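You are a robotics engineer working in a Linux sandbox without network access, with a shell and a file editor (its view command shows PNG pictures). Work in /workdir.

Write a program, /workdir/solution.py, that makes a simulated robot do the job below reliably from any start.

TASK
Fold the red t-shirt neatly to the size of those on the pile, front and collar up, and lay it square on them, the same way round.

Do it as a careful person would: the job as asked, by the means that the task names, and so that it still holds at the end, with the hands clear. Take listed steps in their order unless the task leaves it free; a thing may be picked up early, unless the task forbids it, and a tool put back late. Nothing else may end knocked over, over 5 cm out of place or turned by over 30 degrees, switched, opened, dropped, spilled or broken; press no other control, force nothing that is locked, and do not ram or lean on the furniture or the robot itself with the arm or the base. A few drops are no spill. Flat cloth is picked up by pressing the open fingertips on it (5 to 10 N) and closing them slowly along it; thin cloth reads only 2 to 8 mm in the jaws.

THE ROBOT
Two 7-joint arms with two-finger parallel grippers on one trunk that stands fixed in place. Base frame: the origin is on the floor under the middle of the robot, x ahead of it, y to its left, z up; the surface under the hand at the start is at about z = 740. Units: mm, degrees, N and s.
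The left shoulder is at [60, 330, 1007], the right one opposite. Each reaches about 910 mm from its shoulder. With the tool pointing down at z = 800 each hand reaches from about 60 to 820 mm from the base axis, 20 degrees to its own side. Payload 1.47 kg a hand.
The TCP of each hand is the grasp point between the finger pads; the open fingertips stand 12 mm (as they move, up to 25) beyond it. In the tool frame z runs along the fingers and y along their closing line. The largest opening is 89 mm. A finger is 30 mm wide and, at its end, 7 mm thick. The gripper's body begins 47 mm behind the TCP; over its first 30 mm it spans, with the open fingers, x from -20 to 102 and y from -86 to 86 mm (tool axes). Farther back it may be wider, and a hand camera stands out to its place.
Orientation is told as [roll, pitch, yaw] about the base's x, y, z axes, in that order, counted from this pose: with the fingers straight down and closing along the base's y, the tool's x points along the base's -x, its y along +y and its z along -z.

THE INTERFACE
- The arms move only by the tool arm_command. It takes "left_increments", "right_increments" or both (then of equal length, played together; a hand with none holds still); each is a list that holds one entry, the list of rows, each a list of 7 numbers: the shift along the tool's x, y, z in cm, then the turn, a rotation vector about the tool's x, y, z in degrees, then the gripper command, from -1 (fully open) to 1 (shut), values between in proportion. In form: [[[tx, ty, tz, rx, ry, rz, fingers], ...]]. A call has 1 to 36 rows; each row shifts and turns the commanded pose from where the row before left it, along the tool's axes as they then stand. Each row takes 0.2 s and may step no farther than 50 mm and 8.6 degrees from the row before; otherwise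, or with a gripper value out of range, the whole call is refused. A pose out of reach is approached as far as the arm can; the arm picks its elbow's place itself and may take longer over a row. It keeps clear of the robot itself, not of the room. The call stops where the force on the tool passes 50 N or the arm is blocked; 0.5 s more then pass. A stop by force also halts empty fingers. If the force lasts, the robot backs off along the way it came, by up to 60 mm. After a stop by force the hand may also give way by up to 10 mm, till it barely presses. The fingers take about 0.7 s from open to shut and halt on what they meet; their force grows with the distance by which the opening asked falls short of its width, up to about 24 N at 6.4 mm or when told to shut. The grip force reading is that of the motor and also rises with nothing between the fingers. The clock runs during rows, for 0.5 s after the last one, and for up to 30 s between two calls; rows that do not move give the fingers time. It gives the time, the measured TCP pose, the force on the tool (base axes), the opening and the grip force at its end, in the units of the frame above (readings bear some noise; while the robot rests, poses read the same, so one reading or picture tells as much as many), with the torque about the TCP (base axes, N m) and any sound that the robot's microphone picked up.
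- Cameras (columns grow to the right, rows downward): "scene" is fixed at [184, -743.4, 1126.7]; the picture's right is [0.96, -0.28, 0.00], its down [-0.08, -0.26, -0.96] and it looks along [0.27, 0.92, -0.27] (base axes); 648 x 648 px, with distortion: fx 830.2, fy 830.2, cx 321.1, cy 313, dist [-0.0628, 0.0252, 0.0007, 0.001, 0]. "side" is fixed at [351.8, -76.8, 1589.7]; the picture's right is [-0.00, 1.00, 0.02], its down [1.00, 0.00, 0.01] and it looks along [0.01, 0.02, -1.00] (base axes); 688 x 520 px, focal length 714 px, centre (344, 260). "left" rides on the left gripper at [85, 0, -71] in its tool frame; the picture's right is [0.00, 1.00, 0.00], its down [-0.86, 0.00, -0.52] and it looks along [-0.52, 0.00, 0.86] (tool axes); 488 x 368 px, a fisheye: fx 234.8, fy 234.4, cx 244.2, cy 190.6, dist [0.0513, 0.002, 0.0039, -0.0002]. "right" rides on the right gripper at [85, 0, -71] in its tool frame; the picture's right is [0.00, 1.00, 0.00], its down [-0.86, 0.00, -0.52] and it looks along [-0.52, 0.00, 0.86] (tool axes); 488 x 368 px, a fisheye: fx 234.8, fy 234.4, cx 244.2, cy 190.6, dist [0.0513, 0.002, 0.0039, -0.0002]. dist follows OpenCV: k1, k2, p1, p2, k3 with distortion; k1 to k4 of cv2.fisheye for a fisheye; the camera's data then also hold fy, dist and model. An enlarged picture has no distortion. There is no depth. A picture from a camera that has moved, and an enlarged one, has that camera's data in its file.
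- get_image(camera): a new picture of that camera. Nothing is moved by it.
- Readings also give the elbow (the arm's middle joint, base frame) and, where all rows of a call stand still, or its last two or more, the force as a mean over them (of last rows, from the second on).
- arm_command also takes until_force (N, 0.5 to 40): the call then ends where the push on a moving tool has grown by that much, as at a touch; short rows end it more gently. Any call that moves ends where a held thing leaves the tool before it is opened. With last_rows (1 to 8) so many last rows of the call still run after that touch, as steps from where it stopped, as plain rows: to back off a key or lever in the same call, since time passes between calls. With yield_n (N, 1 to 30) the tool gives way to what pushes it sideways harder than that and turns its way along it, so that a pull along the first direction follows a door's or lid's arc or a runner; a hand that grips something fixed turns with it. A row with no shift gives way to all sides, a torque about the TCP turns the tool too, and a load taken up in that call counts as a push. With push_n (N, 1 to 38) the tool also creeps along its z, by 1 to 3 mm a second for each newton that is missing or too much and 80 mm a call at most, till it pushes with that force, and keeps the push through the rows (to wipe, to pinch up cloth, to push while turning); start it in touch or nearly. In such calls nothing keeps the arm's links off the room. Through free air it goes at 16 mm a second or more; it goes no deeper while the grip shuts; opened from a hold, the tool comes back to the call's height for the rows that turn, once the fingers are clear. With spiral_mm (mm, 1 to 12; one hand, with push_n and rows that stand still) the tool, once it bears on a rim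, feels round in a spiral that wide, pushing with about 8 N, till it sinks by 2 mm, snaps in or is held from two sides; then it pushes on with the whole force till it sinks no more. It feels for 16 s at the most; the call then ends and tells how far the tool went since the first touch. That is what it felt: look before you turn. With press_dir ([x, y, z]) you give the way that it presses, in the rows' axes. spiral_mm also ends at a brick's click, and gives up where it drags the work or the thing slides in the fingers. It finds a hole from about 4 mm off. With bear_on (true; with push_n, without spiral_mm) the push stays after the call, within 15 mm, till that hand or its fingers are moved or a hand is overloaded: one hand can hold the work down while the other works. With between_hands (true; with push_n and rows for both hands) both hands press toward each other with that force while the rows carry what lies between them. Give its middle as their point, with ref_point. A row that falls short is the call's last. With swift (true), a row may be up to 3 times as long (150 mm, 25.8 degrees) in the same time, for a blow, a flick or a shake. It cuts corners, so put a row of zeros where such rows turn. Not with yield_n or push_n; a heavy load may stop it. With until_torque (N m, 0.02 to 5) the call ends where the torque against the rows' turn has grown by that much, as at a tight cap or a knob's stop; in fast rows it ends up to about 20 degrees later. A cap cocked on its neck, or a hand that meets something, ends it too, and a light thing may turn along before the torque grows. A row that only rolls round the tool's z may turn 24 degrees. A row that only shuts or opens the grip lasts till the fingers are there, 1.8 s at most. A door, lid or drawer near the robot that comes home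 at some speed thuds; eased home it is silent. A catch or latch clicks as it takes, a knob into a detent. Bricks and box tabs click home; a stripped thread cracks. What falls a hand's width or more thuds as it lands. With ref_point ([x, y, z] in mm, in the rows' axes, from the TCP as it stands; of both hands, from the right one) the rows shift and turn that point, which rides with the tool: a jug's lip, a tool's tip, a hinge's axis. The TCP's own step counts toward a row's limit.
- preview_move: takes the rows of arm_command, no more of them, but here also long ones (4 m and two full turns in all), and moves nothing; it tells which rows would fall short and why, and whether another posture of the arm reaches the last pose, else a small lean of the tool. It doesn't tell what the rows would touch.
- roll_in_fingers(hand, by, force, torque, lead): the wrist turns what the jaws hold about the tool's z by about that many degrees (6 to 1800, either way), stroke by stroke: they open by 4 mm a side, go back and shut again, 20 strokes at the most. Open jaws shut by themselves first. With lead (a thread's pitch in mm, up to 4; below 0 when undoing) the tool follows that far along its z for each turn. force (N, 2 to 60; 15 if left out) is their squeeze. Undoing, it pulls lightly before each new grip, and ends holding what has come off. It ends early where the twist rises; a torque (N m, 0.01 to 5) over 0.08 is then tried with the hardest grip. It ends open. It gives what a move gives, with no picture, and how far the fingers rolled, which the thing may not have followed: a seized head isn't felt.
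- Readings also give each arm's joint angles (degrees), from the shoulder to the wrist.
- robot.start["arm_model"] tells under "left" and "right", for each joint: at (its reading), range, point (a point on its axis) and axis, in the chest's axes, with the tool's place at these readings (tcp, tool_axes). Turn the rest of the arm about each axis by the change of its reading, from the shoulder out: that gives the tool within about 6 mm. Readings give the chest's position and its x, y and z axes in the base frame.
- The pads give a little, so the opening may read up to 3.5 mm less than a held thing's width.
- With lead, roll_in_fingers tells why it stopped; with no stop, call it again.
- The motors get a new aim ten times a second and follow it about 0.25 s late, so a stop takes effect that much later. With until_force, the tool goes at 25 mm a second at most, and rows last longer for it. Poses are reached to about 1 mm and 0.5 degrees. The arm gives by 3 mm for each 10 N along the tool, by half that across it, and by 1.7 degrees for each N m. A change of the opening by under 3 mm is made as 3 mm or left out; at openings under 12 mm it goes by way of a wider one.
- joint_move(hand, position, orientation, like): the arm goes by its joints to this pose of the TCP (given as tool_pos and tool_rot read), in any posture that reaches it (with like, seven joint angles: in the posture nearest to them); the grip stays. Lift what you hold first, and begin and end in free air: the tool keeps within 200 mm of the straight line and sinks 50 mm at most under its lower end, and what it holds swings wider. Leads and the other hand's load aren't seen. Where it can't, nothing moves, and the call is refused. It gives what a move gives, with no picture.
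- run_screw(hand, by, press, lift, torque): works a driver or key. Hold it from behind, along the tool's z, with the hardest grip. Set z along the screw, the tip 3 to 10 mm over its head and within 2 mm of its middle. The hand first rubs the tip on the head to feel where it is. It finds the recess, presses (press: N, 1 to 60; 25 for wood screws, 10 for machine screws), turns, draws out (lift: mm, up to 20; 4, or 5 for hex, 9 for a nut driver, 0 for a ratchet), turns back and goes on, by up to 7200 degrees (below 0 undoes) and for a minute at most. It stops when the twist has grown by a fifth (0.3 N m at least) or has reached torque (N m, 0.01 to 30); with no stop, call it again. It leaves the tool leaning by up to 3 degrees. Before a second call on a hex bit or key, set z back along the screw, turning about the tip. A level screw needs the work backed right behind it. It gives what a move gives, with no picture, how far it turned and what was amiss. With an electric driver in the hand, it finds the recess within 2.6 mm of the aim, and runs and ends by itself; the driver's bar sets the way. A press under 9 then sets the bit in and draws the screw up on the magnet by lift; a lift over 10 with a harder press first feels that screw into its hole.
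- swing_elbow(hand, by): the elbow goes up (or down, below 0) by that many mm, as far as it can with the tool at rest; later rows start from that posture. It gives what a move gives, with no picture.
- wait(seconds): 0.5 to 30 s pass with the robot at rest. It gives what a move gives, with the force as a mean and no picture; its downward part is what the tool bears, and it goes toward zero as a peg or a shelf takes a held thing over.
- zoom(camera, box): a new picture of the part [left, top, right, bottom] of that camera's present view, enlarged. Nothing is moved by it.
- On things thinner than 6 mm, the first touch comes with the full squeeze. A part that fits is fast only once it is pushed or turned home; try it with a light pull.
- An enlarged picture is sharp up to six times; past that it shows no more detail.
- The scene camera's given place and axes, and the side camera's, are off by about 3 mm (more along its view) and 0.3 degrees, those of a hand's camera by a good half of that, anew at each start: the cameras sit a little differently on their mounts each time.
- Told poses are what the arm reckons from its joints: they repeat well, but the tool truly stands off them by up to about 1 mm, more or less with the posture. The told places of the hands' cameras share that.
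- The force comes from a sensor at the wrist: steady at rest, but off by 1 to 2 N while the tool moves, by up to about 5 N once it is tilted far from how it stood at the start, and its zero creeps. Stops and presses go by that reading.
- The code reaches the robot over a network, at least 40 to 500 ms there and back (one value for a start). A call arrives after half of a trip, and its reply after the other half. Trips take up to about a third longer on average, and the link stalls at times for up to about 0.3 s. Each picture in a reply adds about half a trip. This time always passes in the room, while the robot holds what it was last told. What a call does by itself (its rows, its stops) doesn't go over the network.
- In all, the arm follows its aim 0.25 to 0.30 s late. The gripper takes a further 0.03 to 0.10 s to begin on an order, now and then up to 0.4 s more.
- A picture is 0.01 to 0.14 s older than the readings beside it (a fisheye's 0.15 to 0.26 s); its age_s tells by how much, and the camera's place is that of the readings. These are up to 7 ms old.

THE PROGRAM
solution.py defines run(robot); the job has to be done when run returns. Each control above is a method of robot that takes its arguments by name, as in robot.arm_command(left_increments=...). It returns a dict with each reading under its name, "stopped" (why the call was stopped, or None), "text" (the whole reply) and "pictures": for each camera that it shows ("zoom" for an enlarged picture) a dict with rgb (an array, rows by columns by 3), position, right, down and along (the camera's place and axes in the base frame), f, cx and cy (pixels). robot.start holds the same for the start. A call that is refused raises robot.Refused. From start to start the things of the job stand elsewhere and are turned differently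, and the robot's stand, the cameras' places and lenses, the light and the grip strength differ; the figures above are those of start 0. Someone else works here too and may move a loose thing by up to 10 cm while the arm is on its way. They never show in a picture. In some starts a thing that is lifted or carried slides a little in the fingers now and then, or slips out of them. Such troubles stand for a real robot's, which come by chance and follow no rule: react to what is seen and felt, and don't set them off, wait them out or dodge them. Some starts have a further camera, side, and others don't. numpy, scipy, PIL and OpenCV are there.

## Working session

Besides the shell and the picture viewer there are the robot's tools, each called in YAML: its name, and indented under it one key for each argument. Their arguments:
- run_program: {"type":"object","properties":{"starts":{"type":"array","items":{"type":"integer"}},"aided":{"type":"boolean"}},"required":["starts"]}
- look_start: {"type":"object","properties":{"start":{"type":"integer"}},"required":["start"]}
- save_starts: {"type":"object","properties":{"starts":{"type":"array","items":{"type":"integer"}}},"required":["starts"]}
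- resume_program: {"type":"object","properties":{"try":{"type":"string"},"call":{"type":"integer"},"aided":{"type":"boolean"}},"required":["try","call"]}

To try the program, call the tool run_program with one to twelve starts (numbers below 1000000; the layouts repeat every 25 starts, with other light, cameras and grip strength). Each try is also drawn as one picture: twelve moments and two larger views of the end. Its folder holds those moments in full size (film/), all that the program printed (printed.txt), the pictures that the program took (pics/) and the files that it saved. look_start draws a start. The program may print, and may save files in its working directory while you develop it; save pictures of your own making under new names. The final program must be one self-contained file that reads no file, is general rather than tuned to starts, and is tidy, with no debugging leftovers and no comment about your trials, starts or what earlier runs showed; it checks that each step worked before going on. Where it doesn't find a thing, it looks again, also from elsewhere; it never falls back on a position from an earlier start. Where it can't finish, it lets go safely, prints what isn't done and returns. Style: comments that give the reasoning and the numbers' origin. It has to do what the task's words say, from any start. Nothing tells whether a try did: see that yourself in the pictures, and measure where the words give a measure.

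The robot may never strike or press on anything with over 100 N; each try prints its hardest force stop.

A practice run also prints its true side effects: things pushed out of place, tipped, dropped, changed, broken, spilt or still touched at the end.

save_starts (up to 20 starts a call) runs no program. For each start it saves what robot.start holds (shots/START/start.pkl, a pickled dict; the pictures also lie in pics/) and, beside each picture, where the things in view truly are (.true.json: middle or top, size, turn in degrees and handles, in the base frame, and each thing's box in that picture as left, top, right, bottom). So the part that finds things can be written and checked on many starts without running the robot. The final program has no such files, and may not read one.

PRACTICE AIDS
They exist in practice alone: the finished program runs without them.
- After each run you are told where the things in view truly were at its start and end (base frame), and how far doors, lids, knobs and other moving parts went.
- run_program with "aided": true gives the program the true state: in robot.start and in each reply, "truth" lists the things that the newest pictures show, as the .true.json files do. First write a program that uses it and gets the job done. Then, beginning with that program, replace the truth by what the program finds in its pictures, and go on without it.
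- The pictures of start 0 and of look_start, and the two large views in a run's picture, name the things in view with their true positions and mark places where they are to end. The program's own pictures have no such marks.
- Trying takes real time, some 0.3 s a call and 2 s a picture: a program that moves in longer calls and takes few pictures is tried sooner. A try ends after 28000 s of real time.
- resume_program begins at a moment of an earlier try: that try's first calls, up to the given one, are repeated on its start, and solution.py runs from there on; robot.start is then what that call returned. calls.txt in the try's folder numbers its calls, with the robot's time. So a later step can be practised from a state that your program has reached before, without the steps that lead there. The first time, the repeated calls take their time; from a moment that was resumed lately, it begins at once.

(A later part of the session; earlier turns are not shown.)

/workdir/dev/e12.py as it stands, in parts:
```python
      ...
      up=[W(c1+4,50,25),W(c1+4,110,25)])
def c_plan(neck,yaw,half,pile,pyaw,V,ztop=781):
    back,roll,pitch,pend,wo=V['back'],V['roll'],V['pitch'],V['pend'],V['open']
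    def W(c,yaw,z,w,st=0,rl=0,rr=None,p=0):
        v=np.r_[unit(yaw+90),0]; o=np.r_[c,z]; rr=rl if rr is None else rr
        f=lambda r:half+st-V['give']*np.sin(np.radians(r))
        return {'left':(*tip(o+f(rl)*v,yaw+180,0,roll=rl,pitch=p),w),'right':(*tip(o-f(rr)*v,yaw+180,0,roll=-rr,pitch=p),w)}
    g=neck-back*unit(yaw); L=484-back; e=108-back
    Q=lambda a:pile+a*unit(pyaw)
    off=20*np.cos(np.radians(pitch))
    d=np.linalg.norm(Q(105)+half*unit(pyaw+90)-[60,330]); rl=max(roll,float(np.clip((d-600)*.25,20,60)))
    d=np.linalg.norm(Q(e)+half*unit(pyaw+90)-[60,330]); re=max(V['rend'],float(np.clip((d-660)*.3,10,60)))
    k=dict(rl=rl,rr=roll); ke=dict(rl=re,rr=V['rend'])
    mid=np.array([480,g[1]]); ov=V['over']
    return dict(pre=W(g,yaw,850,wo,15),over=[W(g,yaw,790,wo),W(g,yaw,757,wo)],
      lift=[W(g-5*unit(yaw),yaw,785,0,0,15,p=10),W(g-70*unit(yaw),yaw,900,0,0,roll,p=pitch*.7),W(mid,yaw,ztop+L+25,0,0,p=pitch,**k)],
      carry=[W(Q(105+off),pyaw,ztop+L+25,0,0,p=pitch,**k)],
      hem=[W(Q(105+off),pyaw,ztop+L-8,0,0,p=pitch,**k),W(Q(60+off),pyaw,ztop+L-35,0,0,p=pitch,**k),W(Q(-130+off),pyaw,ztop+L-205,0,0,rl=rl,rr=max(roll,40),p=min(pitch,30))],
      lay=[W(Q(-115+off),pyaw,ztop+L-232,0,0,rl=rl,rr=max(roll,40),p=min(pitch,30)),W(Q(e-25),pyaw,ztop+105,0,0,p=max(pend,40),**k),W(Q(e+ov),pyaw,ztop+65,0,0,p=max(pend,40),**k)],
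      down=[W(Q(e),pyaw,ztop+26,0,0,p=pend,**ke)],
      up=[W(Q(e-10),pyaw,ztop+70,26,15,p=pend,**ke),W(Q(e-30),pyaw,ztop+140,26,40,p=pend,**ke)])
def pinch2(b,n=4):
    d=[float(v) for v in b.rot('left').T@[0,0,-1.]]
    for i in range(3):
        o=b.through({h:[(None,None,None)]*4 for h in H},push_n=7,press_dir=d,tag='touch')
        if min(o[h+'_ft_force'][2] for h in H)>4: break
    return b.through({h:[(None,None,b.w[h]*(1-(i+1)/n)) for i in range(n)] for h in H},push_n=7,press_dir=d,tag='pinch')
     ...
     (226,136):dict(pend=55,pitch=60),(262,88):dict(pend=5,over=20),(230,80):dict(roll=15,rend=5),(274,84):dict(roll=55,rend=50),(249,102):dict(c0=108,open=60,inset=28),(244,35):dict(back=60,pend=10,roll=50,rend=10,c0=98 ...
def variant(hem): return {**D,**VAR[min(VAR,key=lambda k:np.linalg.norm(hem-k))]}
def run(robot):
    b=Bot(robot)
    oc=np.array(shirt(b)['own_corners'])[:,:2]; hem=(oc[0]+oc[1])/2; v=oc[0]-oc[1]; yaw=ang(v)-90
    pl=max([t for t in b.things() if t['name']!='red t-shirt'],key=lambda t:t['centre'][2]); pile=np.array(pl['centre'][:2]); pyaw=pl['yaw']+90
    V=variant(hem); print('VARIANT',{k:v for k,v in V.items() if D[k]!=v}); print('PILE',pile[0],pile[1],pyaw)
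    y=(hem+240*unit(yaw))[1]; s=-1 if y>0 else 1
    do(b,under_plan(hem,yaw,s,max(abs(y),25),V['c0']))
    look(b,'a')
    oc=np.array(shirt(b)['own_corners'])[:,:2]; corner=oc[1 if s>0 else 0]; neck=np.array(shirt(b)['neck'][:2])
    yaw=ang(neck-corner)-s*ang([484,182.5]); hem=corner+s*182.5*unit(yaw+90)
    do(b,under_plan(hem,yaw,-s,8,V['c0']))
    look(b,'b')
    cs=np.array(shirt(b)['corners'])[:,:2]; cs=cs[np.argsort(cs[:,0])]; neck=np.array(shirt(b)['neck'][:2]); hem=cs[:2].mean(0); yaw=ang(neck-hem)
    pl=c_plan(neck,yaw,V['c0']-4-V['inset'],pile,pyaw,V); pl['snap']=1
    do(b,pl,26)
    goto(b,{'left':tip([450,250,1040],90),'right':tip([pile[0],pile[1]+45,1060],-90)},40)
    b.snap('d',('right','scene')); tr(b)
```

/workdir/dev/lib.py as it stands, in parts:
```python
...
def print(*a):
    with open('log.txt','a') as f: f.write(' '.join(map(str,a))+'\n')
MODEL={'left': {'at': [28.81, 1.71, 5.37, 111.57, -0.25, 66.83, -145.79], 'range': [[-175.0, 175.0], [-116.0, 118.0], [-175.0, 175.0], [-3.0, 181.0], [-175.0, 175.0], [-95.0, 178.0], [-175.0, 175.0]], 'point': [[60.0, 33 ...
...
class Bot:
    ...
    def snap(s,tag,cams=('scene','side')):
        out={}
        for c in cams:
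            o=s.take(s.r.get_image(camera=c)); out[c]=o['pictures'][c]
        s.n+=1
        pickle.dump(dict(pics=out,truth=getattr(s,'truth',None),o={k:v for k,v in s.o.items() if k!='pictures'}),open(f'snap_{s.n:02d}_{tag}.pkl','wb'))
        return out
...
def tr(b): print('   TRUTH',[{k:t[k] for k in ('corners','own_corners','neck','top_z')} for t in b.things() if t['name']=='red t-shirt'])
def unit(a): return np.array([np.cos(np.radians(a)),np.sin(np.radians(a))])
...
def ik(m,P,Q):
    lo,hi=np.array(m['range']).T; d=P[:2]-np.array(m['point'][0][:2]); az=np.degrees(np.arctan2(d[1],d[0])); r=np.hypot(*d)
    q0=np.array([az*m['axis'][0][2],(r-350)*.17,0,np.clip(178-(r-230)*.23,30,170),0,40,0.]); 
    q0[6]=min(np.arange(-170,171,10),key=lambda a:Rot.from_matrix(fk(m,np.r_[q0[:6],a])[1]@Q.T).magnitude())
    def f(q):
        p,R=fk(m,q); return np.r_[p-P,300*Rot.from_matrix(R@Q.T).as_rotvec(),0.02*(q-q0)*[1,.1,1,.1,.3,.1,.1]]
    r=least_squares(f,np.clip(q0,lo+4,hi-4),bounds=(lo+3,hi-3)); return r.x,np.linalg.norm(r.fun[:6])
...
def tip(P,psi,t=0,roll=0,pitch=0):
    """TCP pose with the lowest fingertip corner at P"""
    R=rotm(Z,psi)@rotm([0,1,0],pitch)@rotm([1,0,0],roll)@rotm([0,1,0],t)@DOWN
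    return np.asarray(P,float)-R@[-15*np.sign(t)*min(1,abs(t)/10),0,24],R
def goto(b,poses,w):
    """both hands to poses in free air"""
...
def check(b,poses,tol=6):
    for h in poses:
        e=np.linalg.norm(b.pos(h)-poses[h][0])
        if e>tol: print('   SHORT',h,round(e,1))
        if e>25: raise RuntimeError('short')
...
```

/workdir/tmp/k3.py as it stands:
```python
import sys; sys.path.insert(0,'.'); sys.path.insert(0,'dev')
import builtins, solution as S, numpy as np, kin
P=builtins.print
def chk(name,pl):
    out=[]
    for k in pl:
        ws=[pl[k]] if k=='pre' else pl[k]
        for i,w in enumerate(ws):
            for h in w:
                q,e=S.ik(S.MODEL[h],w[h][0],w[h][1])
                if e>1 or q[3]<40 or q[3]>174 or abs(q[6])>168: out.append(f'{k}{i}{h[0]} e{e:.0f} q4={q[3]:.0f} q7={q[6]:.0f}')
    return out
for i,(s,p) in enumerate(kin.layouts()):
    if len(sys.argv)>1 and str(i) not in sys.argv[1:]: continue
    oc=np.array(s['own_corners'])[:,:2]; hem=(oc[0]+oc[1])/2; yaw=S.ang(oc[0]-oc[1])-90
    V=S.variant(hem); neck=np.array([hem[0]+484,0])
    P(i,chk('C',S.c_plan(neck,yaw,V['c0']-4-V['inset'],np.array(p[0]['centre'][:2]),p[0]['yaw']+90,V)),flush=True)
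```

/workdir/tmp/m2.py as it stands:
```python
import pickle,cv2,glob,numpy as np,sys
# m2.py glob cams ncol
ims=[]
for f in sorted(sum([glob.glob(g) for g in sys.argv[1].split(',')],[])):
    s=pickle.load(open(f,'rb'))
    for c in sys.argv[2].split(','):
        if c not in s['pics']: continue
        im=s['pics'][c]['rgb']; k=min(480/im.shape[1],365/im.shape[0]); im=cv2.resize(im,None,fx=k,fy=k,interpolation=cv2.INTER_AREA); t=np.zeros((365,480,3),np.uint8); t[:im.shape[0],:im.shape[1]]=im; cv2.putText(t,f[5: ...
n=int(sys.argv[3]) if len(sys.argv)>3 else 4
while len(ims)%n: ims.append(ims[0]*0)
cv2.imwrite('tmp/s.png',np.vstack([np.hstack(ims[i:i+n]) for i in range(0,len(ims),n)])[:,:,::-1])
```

View /workdir/tmp/o.png

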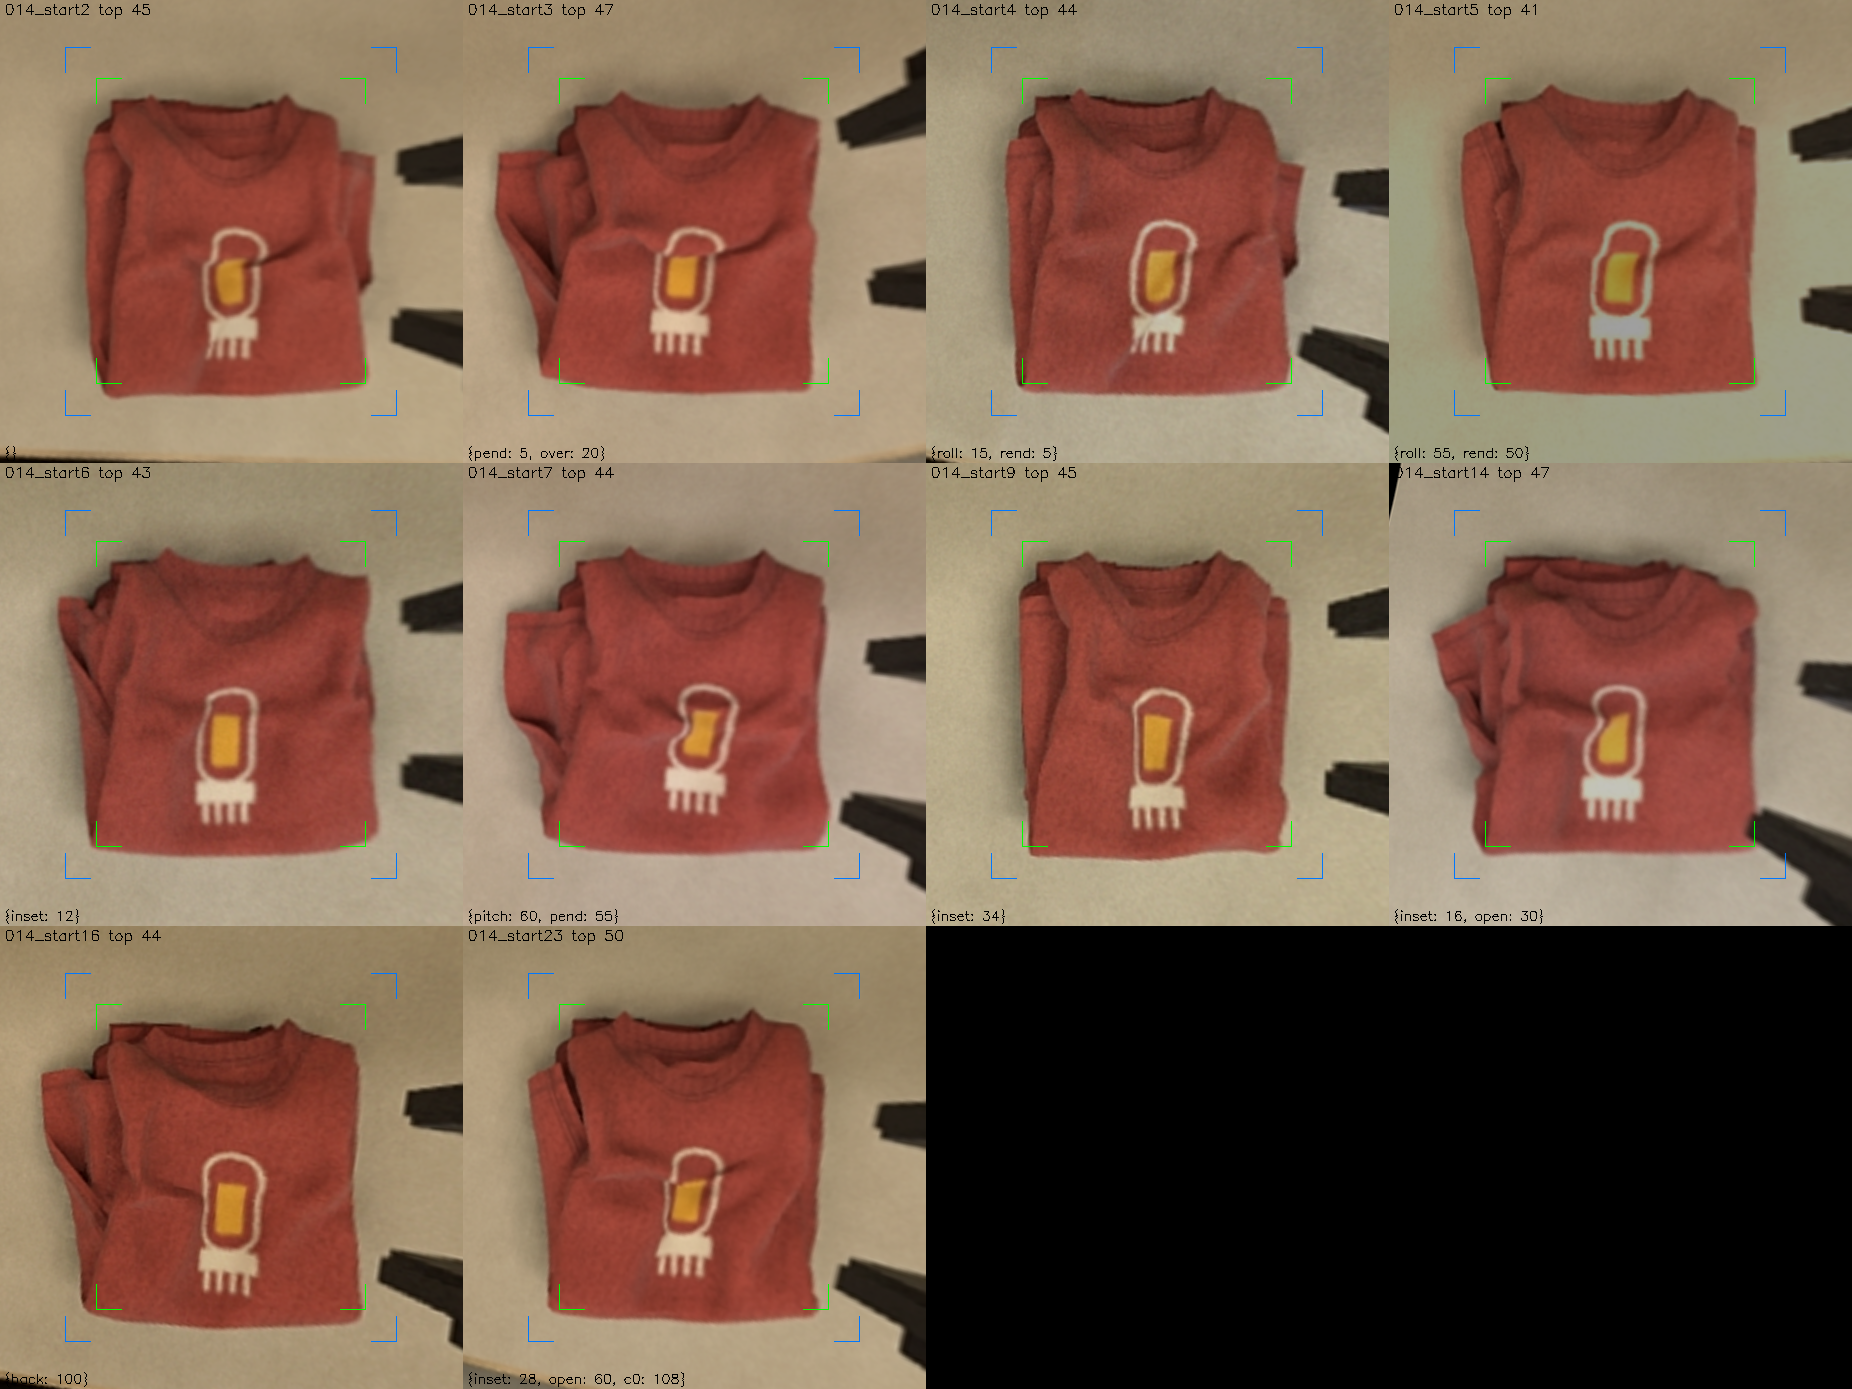

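```bash
cd /workdir; python tmp/m2.py 'runs/014_start[2569]/snap_*carry.pkl,runs/014_start[2569]/snap_*hem.pkl,runs/014_start23/snap_*carry.pkl,runs/014_start23/snap_*hem.pkl' scene,right; grep -h TRUTH runs/014_start9/log.txt | cut -c1-330 | tail -5
```

```text
   TRUTH [{'corners': [[498.0, -316.0, 824.0], [498.0, -512.0, 828.0], [589.0, -500.0, 1237.0], [591.0, -324.0, 1241.0]], 'own_corners': [[519.0, -361.0, 816.0], [527.0, -476.0, 821.0], [599.0, -422.0, 1117.0], [600.0, -402.0, 1119.0]], 'neck': [598.0, -408.0, 1235.0], 'top_z': 1266.0}]
   TRUTH [{'corners': [[277.0, -324.0, 922.0], [284.0, -506.0, 924.0], [500.0, -528.0, 777.0], [499.0, -302.0, 783.0]], 'own_corners': [[506.0, -358.0, 791.0], [510.0, -487.0, 791.0], [345.0, -439.0, 868.0], [339.0, -393.0, 871.0]], 'neck': [371.0, -410.0, 984.0], 'top_z': 1016.0}]
   TRUTH [{'corners': [[298.0, -312.0, 805.0], [304.0, -504.0, 801.0], [500.0, -528.0, 776.0], [499.0, -302.0, 783.0]], 'own_corners': [[505.0, -357.0, 793.0], [510.0, -487.0, 791.0], [438.0, -445.0, 787.0], [428.0, -381.0, 787.0]], 'neck': [518.0, -408.0, 859.0], 'top_z': 893.0}]
   TRUTH [{'corners': [[294.0, -312.0, 802.0], [302.0, -504.0, 800.0], [500.0, -528.0, 777.0], [499.0, -302.0, 783.0]], 'own_corners': [[505.0, -357.0, 792.0], [510.0, -486.0, 791.0], [437.0, -445.0, 786.0], [427.0, -382.0, 787.0]], 'neck': [518.0, -409.0, 816.0], 'top_z': 844.0}]
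   TRUTH [{'corners': [[294.0, -313.0, 801.0], [302.0, -504.0, 800.0], [500.0, -528.0, 777.0], [499.0, -302.0, 783.0]], 'own_corners': [[505.0, -357.0, 791.0], [510.0, -487.0, 788.0], [437.0, -445.0, 786.0], [428.0, -382.0, 789.0]], 'neck': [528.0, -410.0, 783.0], 'top_z': 826.0}]
```

View /workdir/tmp/s.png

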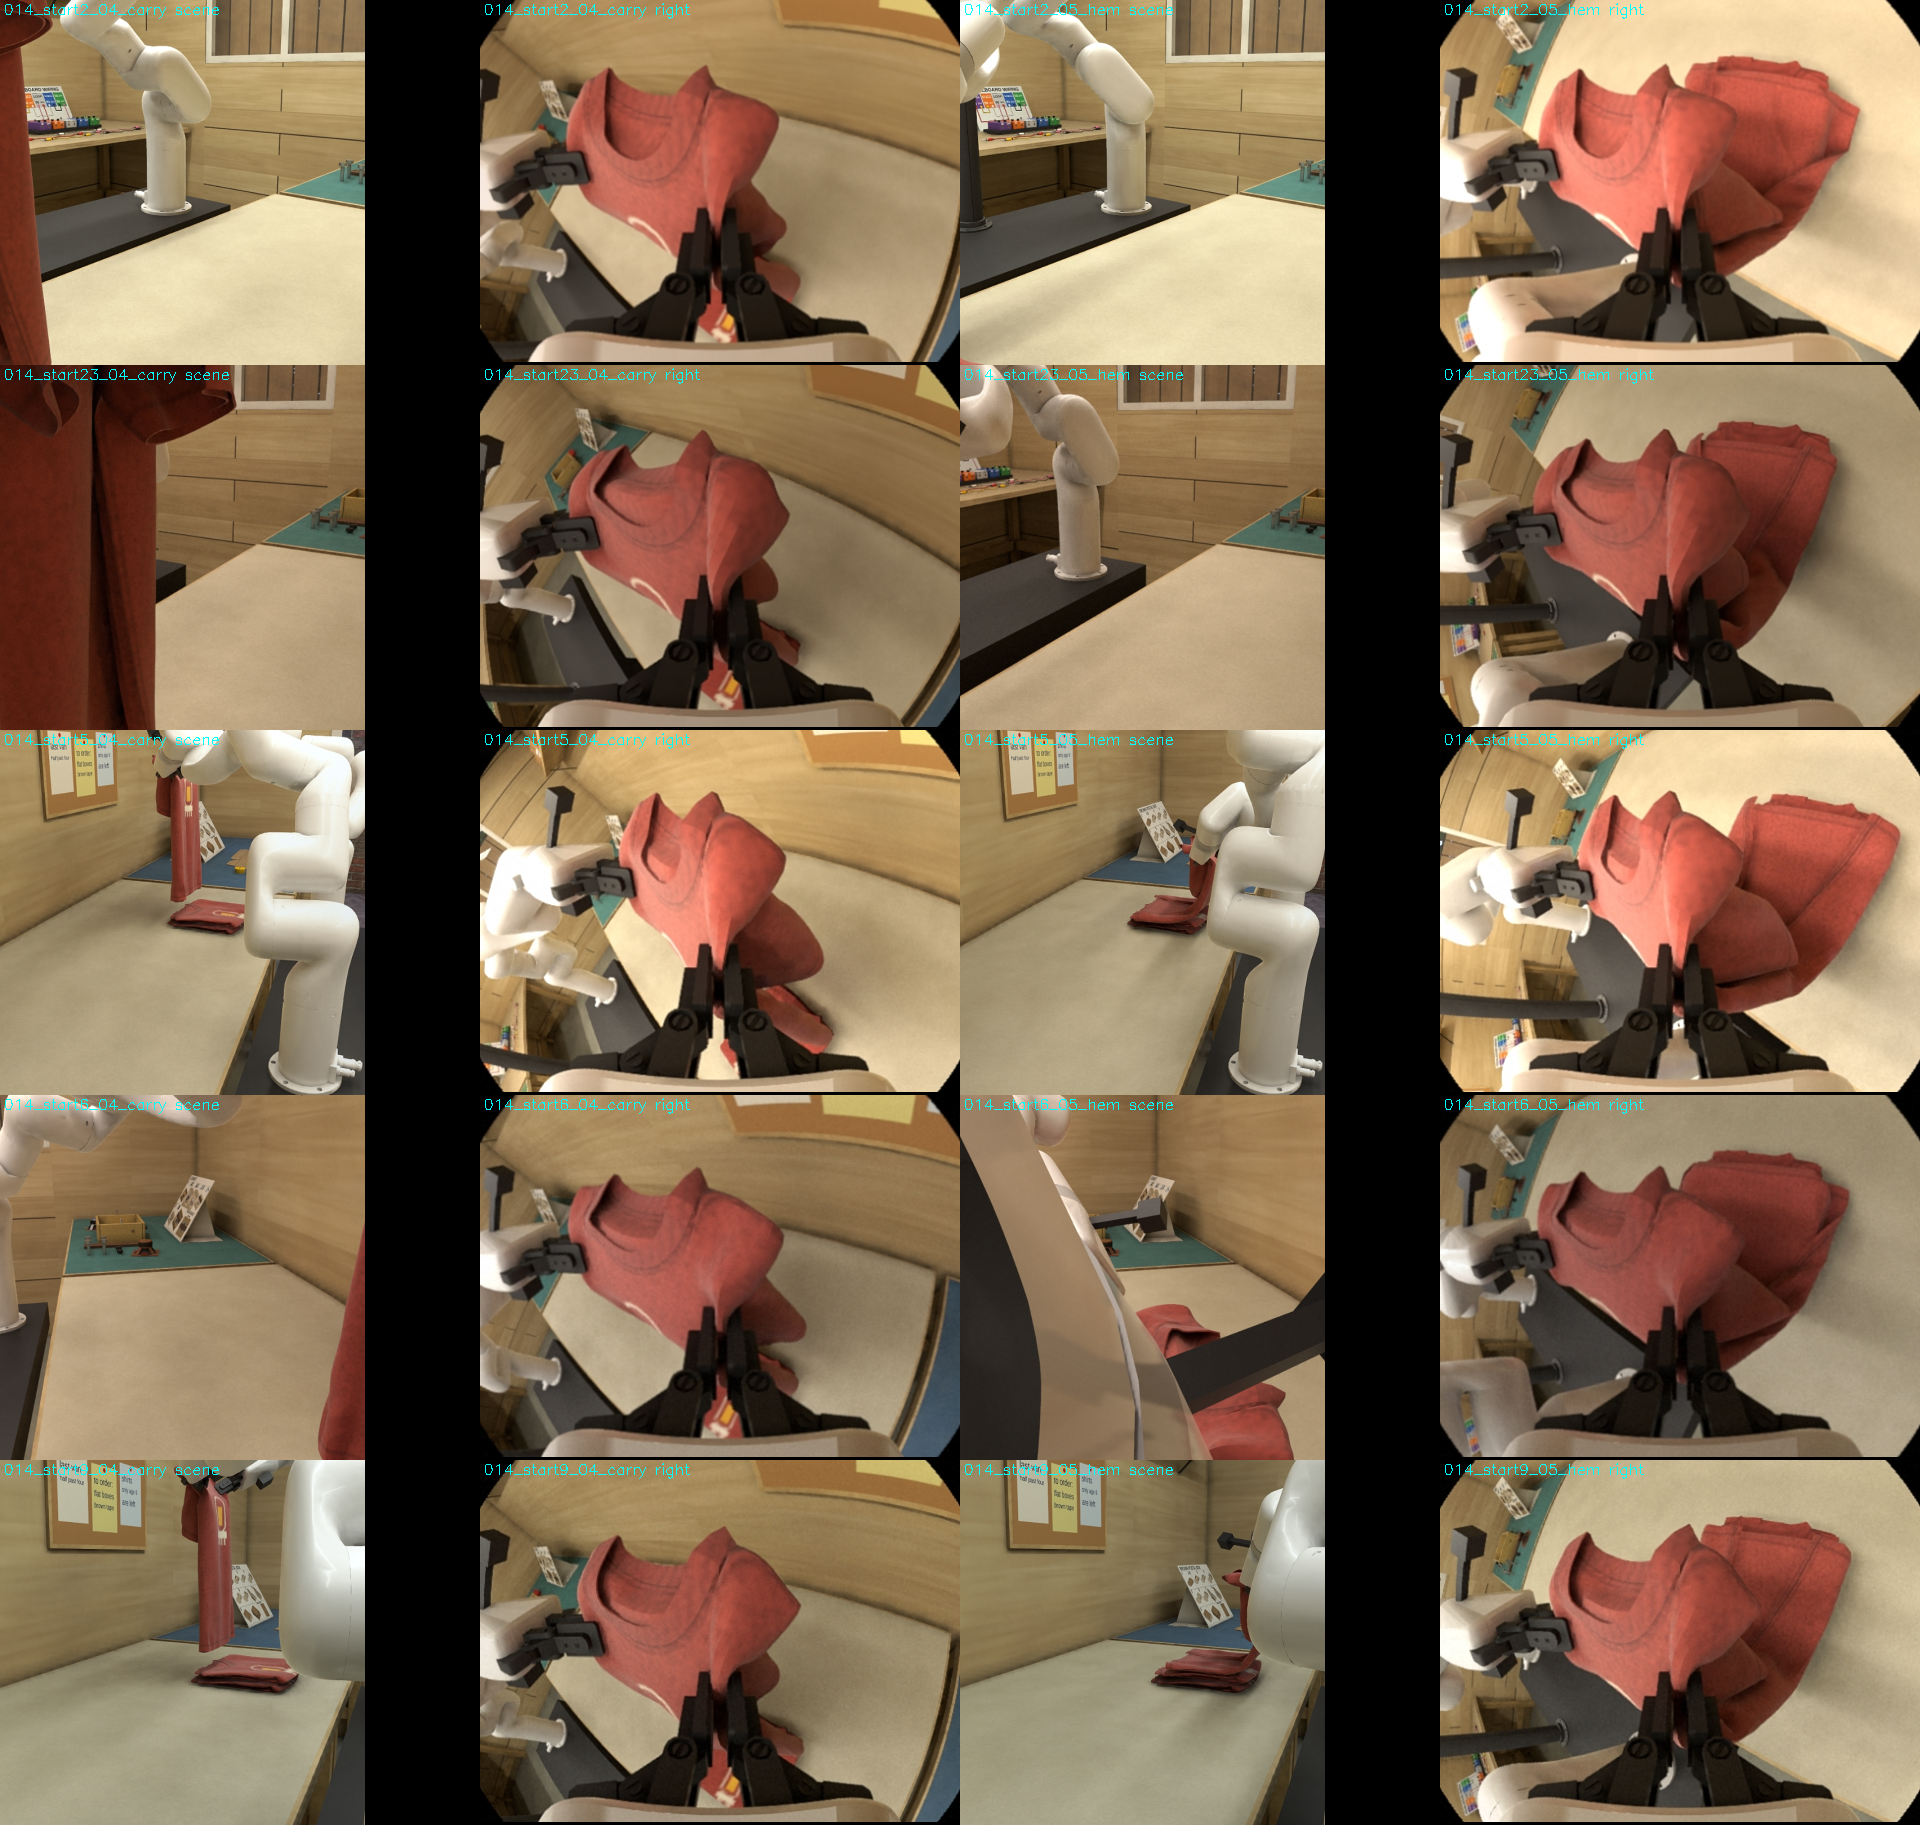

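```bash
cd /workdir; cat > tmp/hm.py <<'E'
import sys,glob,re,pickle,numpy as np
for d in sorted(glob.glob(f'runs/{sys.argv[1]}_*'),key=lambda d:int(d.split('start')[1])):
    log=open(d+'/log.txt').read(); x,y,yaw=map(float,re.search(r'PILE (\S+) (\S+) (\S+)',log).groups())
    u=np.array([np.cos(np.radians(yaw)),np.sin(np.radians(yaw)),0]); v=np.array([-u[1],u[0],0]); M=np.array([u,v,[0,0,1]])
    print(d[5:],re.search('VARIANT (.*)',log)[1])
    for k in sys.argv[2].split(','):
        fs=glob.glob(d+f'/snap_*_{k}.pkl')
        if not fs: continue
        s=pickle.load(open(fs[0],'rb')); t=[t for t in (s['truth']['things'] if isinstance(s['truth'],dict) else s['truth']) if t['name']=='red t-shirt']
        if not t: continue
        t=t[0]; f=lambda p:str((M@(np.array(p)-[x,y,781])).round().astype(int).tolist()).replace(' ','')
        if k=='b': cs=np.array(t['corners'])[:,:2]; cs=cs[np.argsort(cs[:,0])]; print('   strip w',int(np.linalg.norm(cs[0]-cs[1])),int(np.linalg.norm(cs[2]-cs[3])),'hemgap',int(np.linalg.norm(np.subtract(*t['own_corners'][:2])))); continue
        print('  ',k,'hem',*map(f,t['own_corners'][:2]),'low corners',*map(f,sorted(t['corners'],key=lambda c:c[2] if k=='carry' else -(np.array(c)@u))[:2]),'tcp',f((np.array(s['o']['left_tool_pos'])+s['o']['right_tool_pos'])/2))
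E
python tmp/hm.py 014 b,carry,hem
```

```text
014_start2 {}
   strip w 186 175 hemgap 45
   carry hem [107,80,40] [111,-86,33] low corners [64,-98,44] [58,103,52] tcp [104,3,440]
   hem hem [87,77,12] [70,-146,-37] low corners [81,110,15] [70,-151,-28] tcp [-124,1,213]
014_start3 {'pend': 5, 'over': 20}
   strip w 186 191 hemgap 50
   carry hem [108,79,38] [101,-56,33] low corners [48,107,52] [79,-91,87] tcp [104,1,441]
   hem hem [84,156,-38] [88,-65,11] low corners [84,156,-38] [81,-108,10] tcp [-125,3,213]
014_start4 {'roll': 15, 'rend': 5}
   strip w 196 191 hemgap 56
   carry hem [103,84,40] [104,-105,39] low corners [64,-119,49] [62,104,59] tcp [102,5,443]
   hem hem [82,83,14] [57,-150,-39] low corners [76,115,14] [57,-150,-39] tcp [-125,0,215]
014_start5 {'roll': 55, 'rend': 50}
   strip w 192 199 hemgap 70
   carry hem [112,88,42] [105,-65,33] low corners [62,104,54] [84,-104,102] tcp [106,0,440]
   hem hem [92,109,6] [95,-93,13] low corners [87,-120,-1] [83,126,-4] tcp [-123,0,212]
014_start6 {'inset': 12}
   strip w 188 192 hemgap 74
   carry hem [109,105,33] [102,-99,37] low corners [68,109,53] [60,-106,70] tcp [106,4,440]
   hem hem [88,129,-29] [81,-130,-39] low corners [92,126,-20] [83,-140,-33] tcp [-124,3,213]
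014_start7 {'pitch': 60, 'pend': 55}
   strip w 183 202 hemgap 54
   carry hem [105,96,34] [102,-58,33] low corners [77,-103,39] [62,107,52] tcp [98,1,439]
   hem hem [75,141,-39] [87,-64,14] low corners [77,-116,2] [76,151,-39] tcp [-129,0,215]
014_start8 {'back': 60}
   strip w 185 199 hemgap 54
   carry hem [99,92,37] [109,-74,38] low corners [68,-102,46] [54,96,57] tcp [104,2,462]
014_start9 {'inset': 34}
   strip w 188 192 hemgap 66
   carry hem [97,48,35] [103,-67,40] low corners [77,94,43] [73,-102,47] tcp [104,2,440]
   hem hem [84,52,10] [86,-78,10] low corners [78,108,2] [75,-118,-4] tcp [-125,3,213]
014_start14 {'inset': 16, 'open': 30}
   strip w 191 195 hemgap 73
   carry hem [115,95,29] [112,-78,25] low corners [75,-101,34] [66,113,42] tcp [105,2,439]
   hem hem [51,154,-37] [86,-127,-28] low corners [86,-127,-28] [51,154,-37] tcp [-126,1,215]
014_start15 {'back': 60, 'roll': 50, 'pend': 10, 'rend': 10, 'c0': 98}
   strip w 184 178 hemgap 48
   carry hem [117,85,39] [114,-77,31] low corners [52,98,53] [71,-95,76] tcp [107,0,461]
   hem hem [93,118,9] [97,-75,19] low corners [94,-104,10] [91,124,-1] tcp [-124,0,233]
014_start16 {'back': 100}
   strip w 191 193 hemgap 67
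   carry hem [99,108,37] [99,-55,39] low corners [85,-102,43] [62,116,48] tcp [103,0,422]
   hem hem [77,145,-39] [86,-59,11] low corners [79,152,-31] [78,-111,6] tcp [-126,1,196]
014_start23 {'inset': 28, 'open': 60, 'c0': 108}
   strip w 199 215 hemgap 90
   carry hem [107,81,42] [88,-71,40] low corners [59,-100,48] [63,107,53] tcp [105,4,442]
   hem hem [76,107,7] [75,-79,8] low corners [66,-111,8] [65,132,-11] tcp [-125,1,215]
```

```bash
cd /workdir; python - <<'E'
s=open('dev/e12.py').read()
a=s.index('def c_plan'); b=s.index('def pinch2')
s=s[:a]+'''def c_plan(neck,yaw,half,pile,pyaw,V,ztop=781):
    back,roll,pitch,pend,wo=V['back'],V['roll'],V['pitch'],V['pend'],V['open']
    def W(c,yaw,z,w,st=0,rl=0,rr=None,p=0):
        v=np.r_[unit(yaw+90),0]; o=np.r_[c,z]; rr=rl if rr is None else rr
        f=lambda r:half+st-V['give']*np.sin(np.radians(r))
        return {'left':(*tip(o+f(rl)*v,yaw+180,0,roll=rl,pitch=p),w),'right':(*tip(o-f(rr)*v,yaw+180,0,roll=-rr,pitch=p),w)}
    g=neck-back*unit(yaw); L=484-back; e=110-back
    Q=lambda a:pile+a*unit(pyaw)
    d=np.linalg.norm(Q(120)+half*unit(pyaw+90)-[60,330]); rl=max(roll,float(np.clip((d-600)*.25,20,60)))
    d=np.linalg.norm(Q(e)+half*unit(pyaw+90)-[60,330]); re=max(V['rend'],float(np.clip((d-660)*.3,10,60)))
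    k=dict(rl=rl,rr=roll); ke=dict(rl=re,rr=V['rend'])
    mid=np.array([480,g[1]]); sl=-2-V['slack']/2; ah=125
    return dict(pre=W(g,yaw,850,wo,15),over=[W(g,yaw,790,wo),W(g,yaw,757,wo)],
      lift=[W(g-5*unit(yaw),yaw,785,0,-2,15,p=10),W(g-70*unit(yaw),yaw,900,0,-2,roll,p=pitch*.7),W(mid,yaw,ztop+L+20,0,sl,p=pitch,**k)],
      carry=[W(Q(ah),pyaw,ztop+L+20,0,sl,p=pitch,**k)],
      hem=[W(Q(ah),pyaw,ztop+L-10,0,sl,p=pitch,**k),W(Q(ah-45),pyaw,ztop+L-42,0,sl,p=pitch*.85,**k),W(Q(-10),pyaw,ztop+L-130,0,sl*.6,p=pitch*.45,**k),W(Q(-102),pyaw,ztop+L-222,0,-2,rl=rl,rr=max(roll,40),p=8)],
      lay=[W(Q(-92),pyaw,ztop+L-250,0,-2,rl=rl,rr=max(roll,40),p=10),W(Q(e-55),pyaw,ztop+72,0,-2,p=pend,**ke),W(Q(e-14),pyaw,ztop+32,0,-2,p=pend,**ke),W(Q(e),pyaw,ztop+26,0,-2,p=pend,**ke)],
      up=[W(Q(e-10),pyaw,ztop+70,26,15,p=pend,**ke),W(Q(e-30),pyaw,ztop+140,26,40,p=pend,**ke)])
'''+s[b:]
a=s.index('D=dict'); b=s.index('def variant')
s=s[:a]+'''D=dict(back=80,inset=34,roll=35,pitch=50,pend=30,rend=25,open=44,give=4,slack=25,c0=106)
VAR={(204,36):dict(slack=0),(271,32):{},(210,149):dict(slack=50),(206,44):dict(inset=22,slack=40),(240,32):dict(inset=22,slack=65),(238,206):dict(inset=46,slack=0),
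     (226,136):dict(c0=112,slack=40),(262,88):dict(c0=112,inset=46,slack=15),(230,80):dict(open=32),(274,84):dict(roll=55,rend=50),(249,102):dict(back=100),(244,35):dict(roll=20,rend=5)}
'''+s[b:]
s=s.replace("    b.snap('d',('right','scene')); tr(b)","    b.snap('d',('right','scene')); tr(b)\n    goto(b,{'left':tip([pile[0]-20,pile[1]+300,860],pyaw+100,-45)},40); b.snap('e',('left',))")
open('dev/e13.py','w').write(s)
l=open('dev/lib.py').read()
l=l.replace("        if e>tol: print('   SHORT',h,round(e,1))","        if e>tol: print('   SHORT',h,round(e,1),b.o['text'][:600].replace('\\n',' '))")
open('dev/lib.py','w').write(l)
E
cat dev/lib.py dev/e13.py > solution.py; python tmp/k3.py 2 8 16 6 9 14 7 3 4 5 23 15
python - <<'E'
import sys; sys.path.insert(0,'/workdir')
import solution as S, numpy as np
P,R=S.tip([400,-100,860],100,-45); print(P,R[:,2],'cam at',P+R@[85,0,-71],'looks',R@[-.52,0,.86], S.ik(S.MODEL['left'],P,R))
P,R=S.tip([400,-200,860],-90,35); print(P,R[:,2],'cam at',P+R@[85,0,-71],'looks',R@[-.52,0,.86], S.ik(S.MODEL['left'],P,R))
P,R=S.tip([400,-150,860],90,60); print(P,R[:,2],'cam at',P+R@[85,0,-71],'looks',R@[-.52,0,.86], S.ik(S.MODEL['left'],P,R))
E
```

```text
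2 []
3 []
4 []
5 []
6 ['carry0l e0 q4=40 q7=0']
7 []
8 []
9 []
14 []
15 []
16 []
23 []
[ 401.10509024 -106.26727816  887.57716447] [-0.1227878   0.69636424 -0.70710678] cam at [ 420.25998765 -214.90009965  877.67766953] looks [-0.16944717  0.96098265 -0.24041631] (array([ 64.16400918,  71.49182836, -21.59238403,  22.91230181,
        -0.87956102, 126.16612455, -30.91162302]), np.float64(11.85782878580024))
[ 400.         -201.47855381  888.26329561] [-1.27359553e-16  5.73576436e-01 -8.19152044e-01] cam at [ 400.         -172.57455702  995.17708784] looks [-1.49473039e-17  6.73166722e-02 -1.00273050e+00] (array([ 68.07388186,  69.94228353, -19.58966127,  22.91373825,
        -0.32831834, 113.67863766, 146.05145577]), np.float64(39.391057023953984))
[ 400.         -136.71539031  884.99038106] [-1.92296269e-16 -8.66025404e-01 -5.00000000e-01] cam at [ 400.         -117.72758664  994.10254038] looks [-1.07643194e-16 -4.84781847e-01 -8.80333210e-01] (array([  48.41400781,   15.2883441 ,   -4.39226473,  126.37913978,
        105.13660518,   40.81985014, -135.74126338]), np.float64(0.0016605086496076723))
```

```bash
cd /workdir; sed -i "s/tip(\[pile\[0\]-20,pile\[1\]+300,860\],pyaw+100,-45)/tip([pile[0],pile[1]+210,840],95,78)/" dev/e13.py; cat dev/lib.py dev/e13.py > solution.py; grep -n "snap('e'" solution.py
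```

```text
196:    goto(b,{'left':tip([pile[0],pile[1]+210,840],95,78)},40); b.snap('e',('left',))
```

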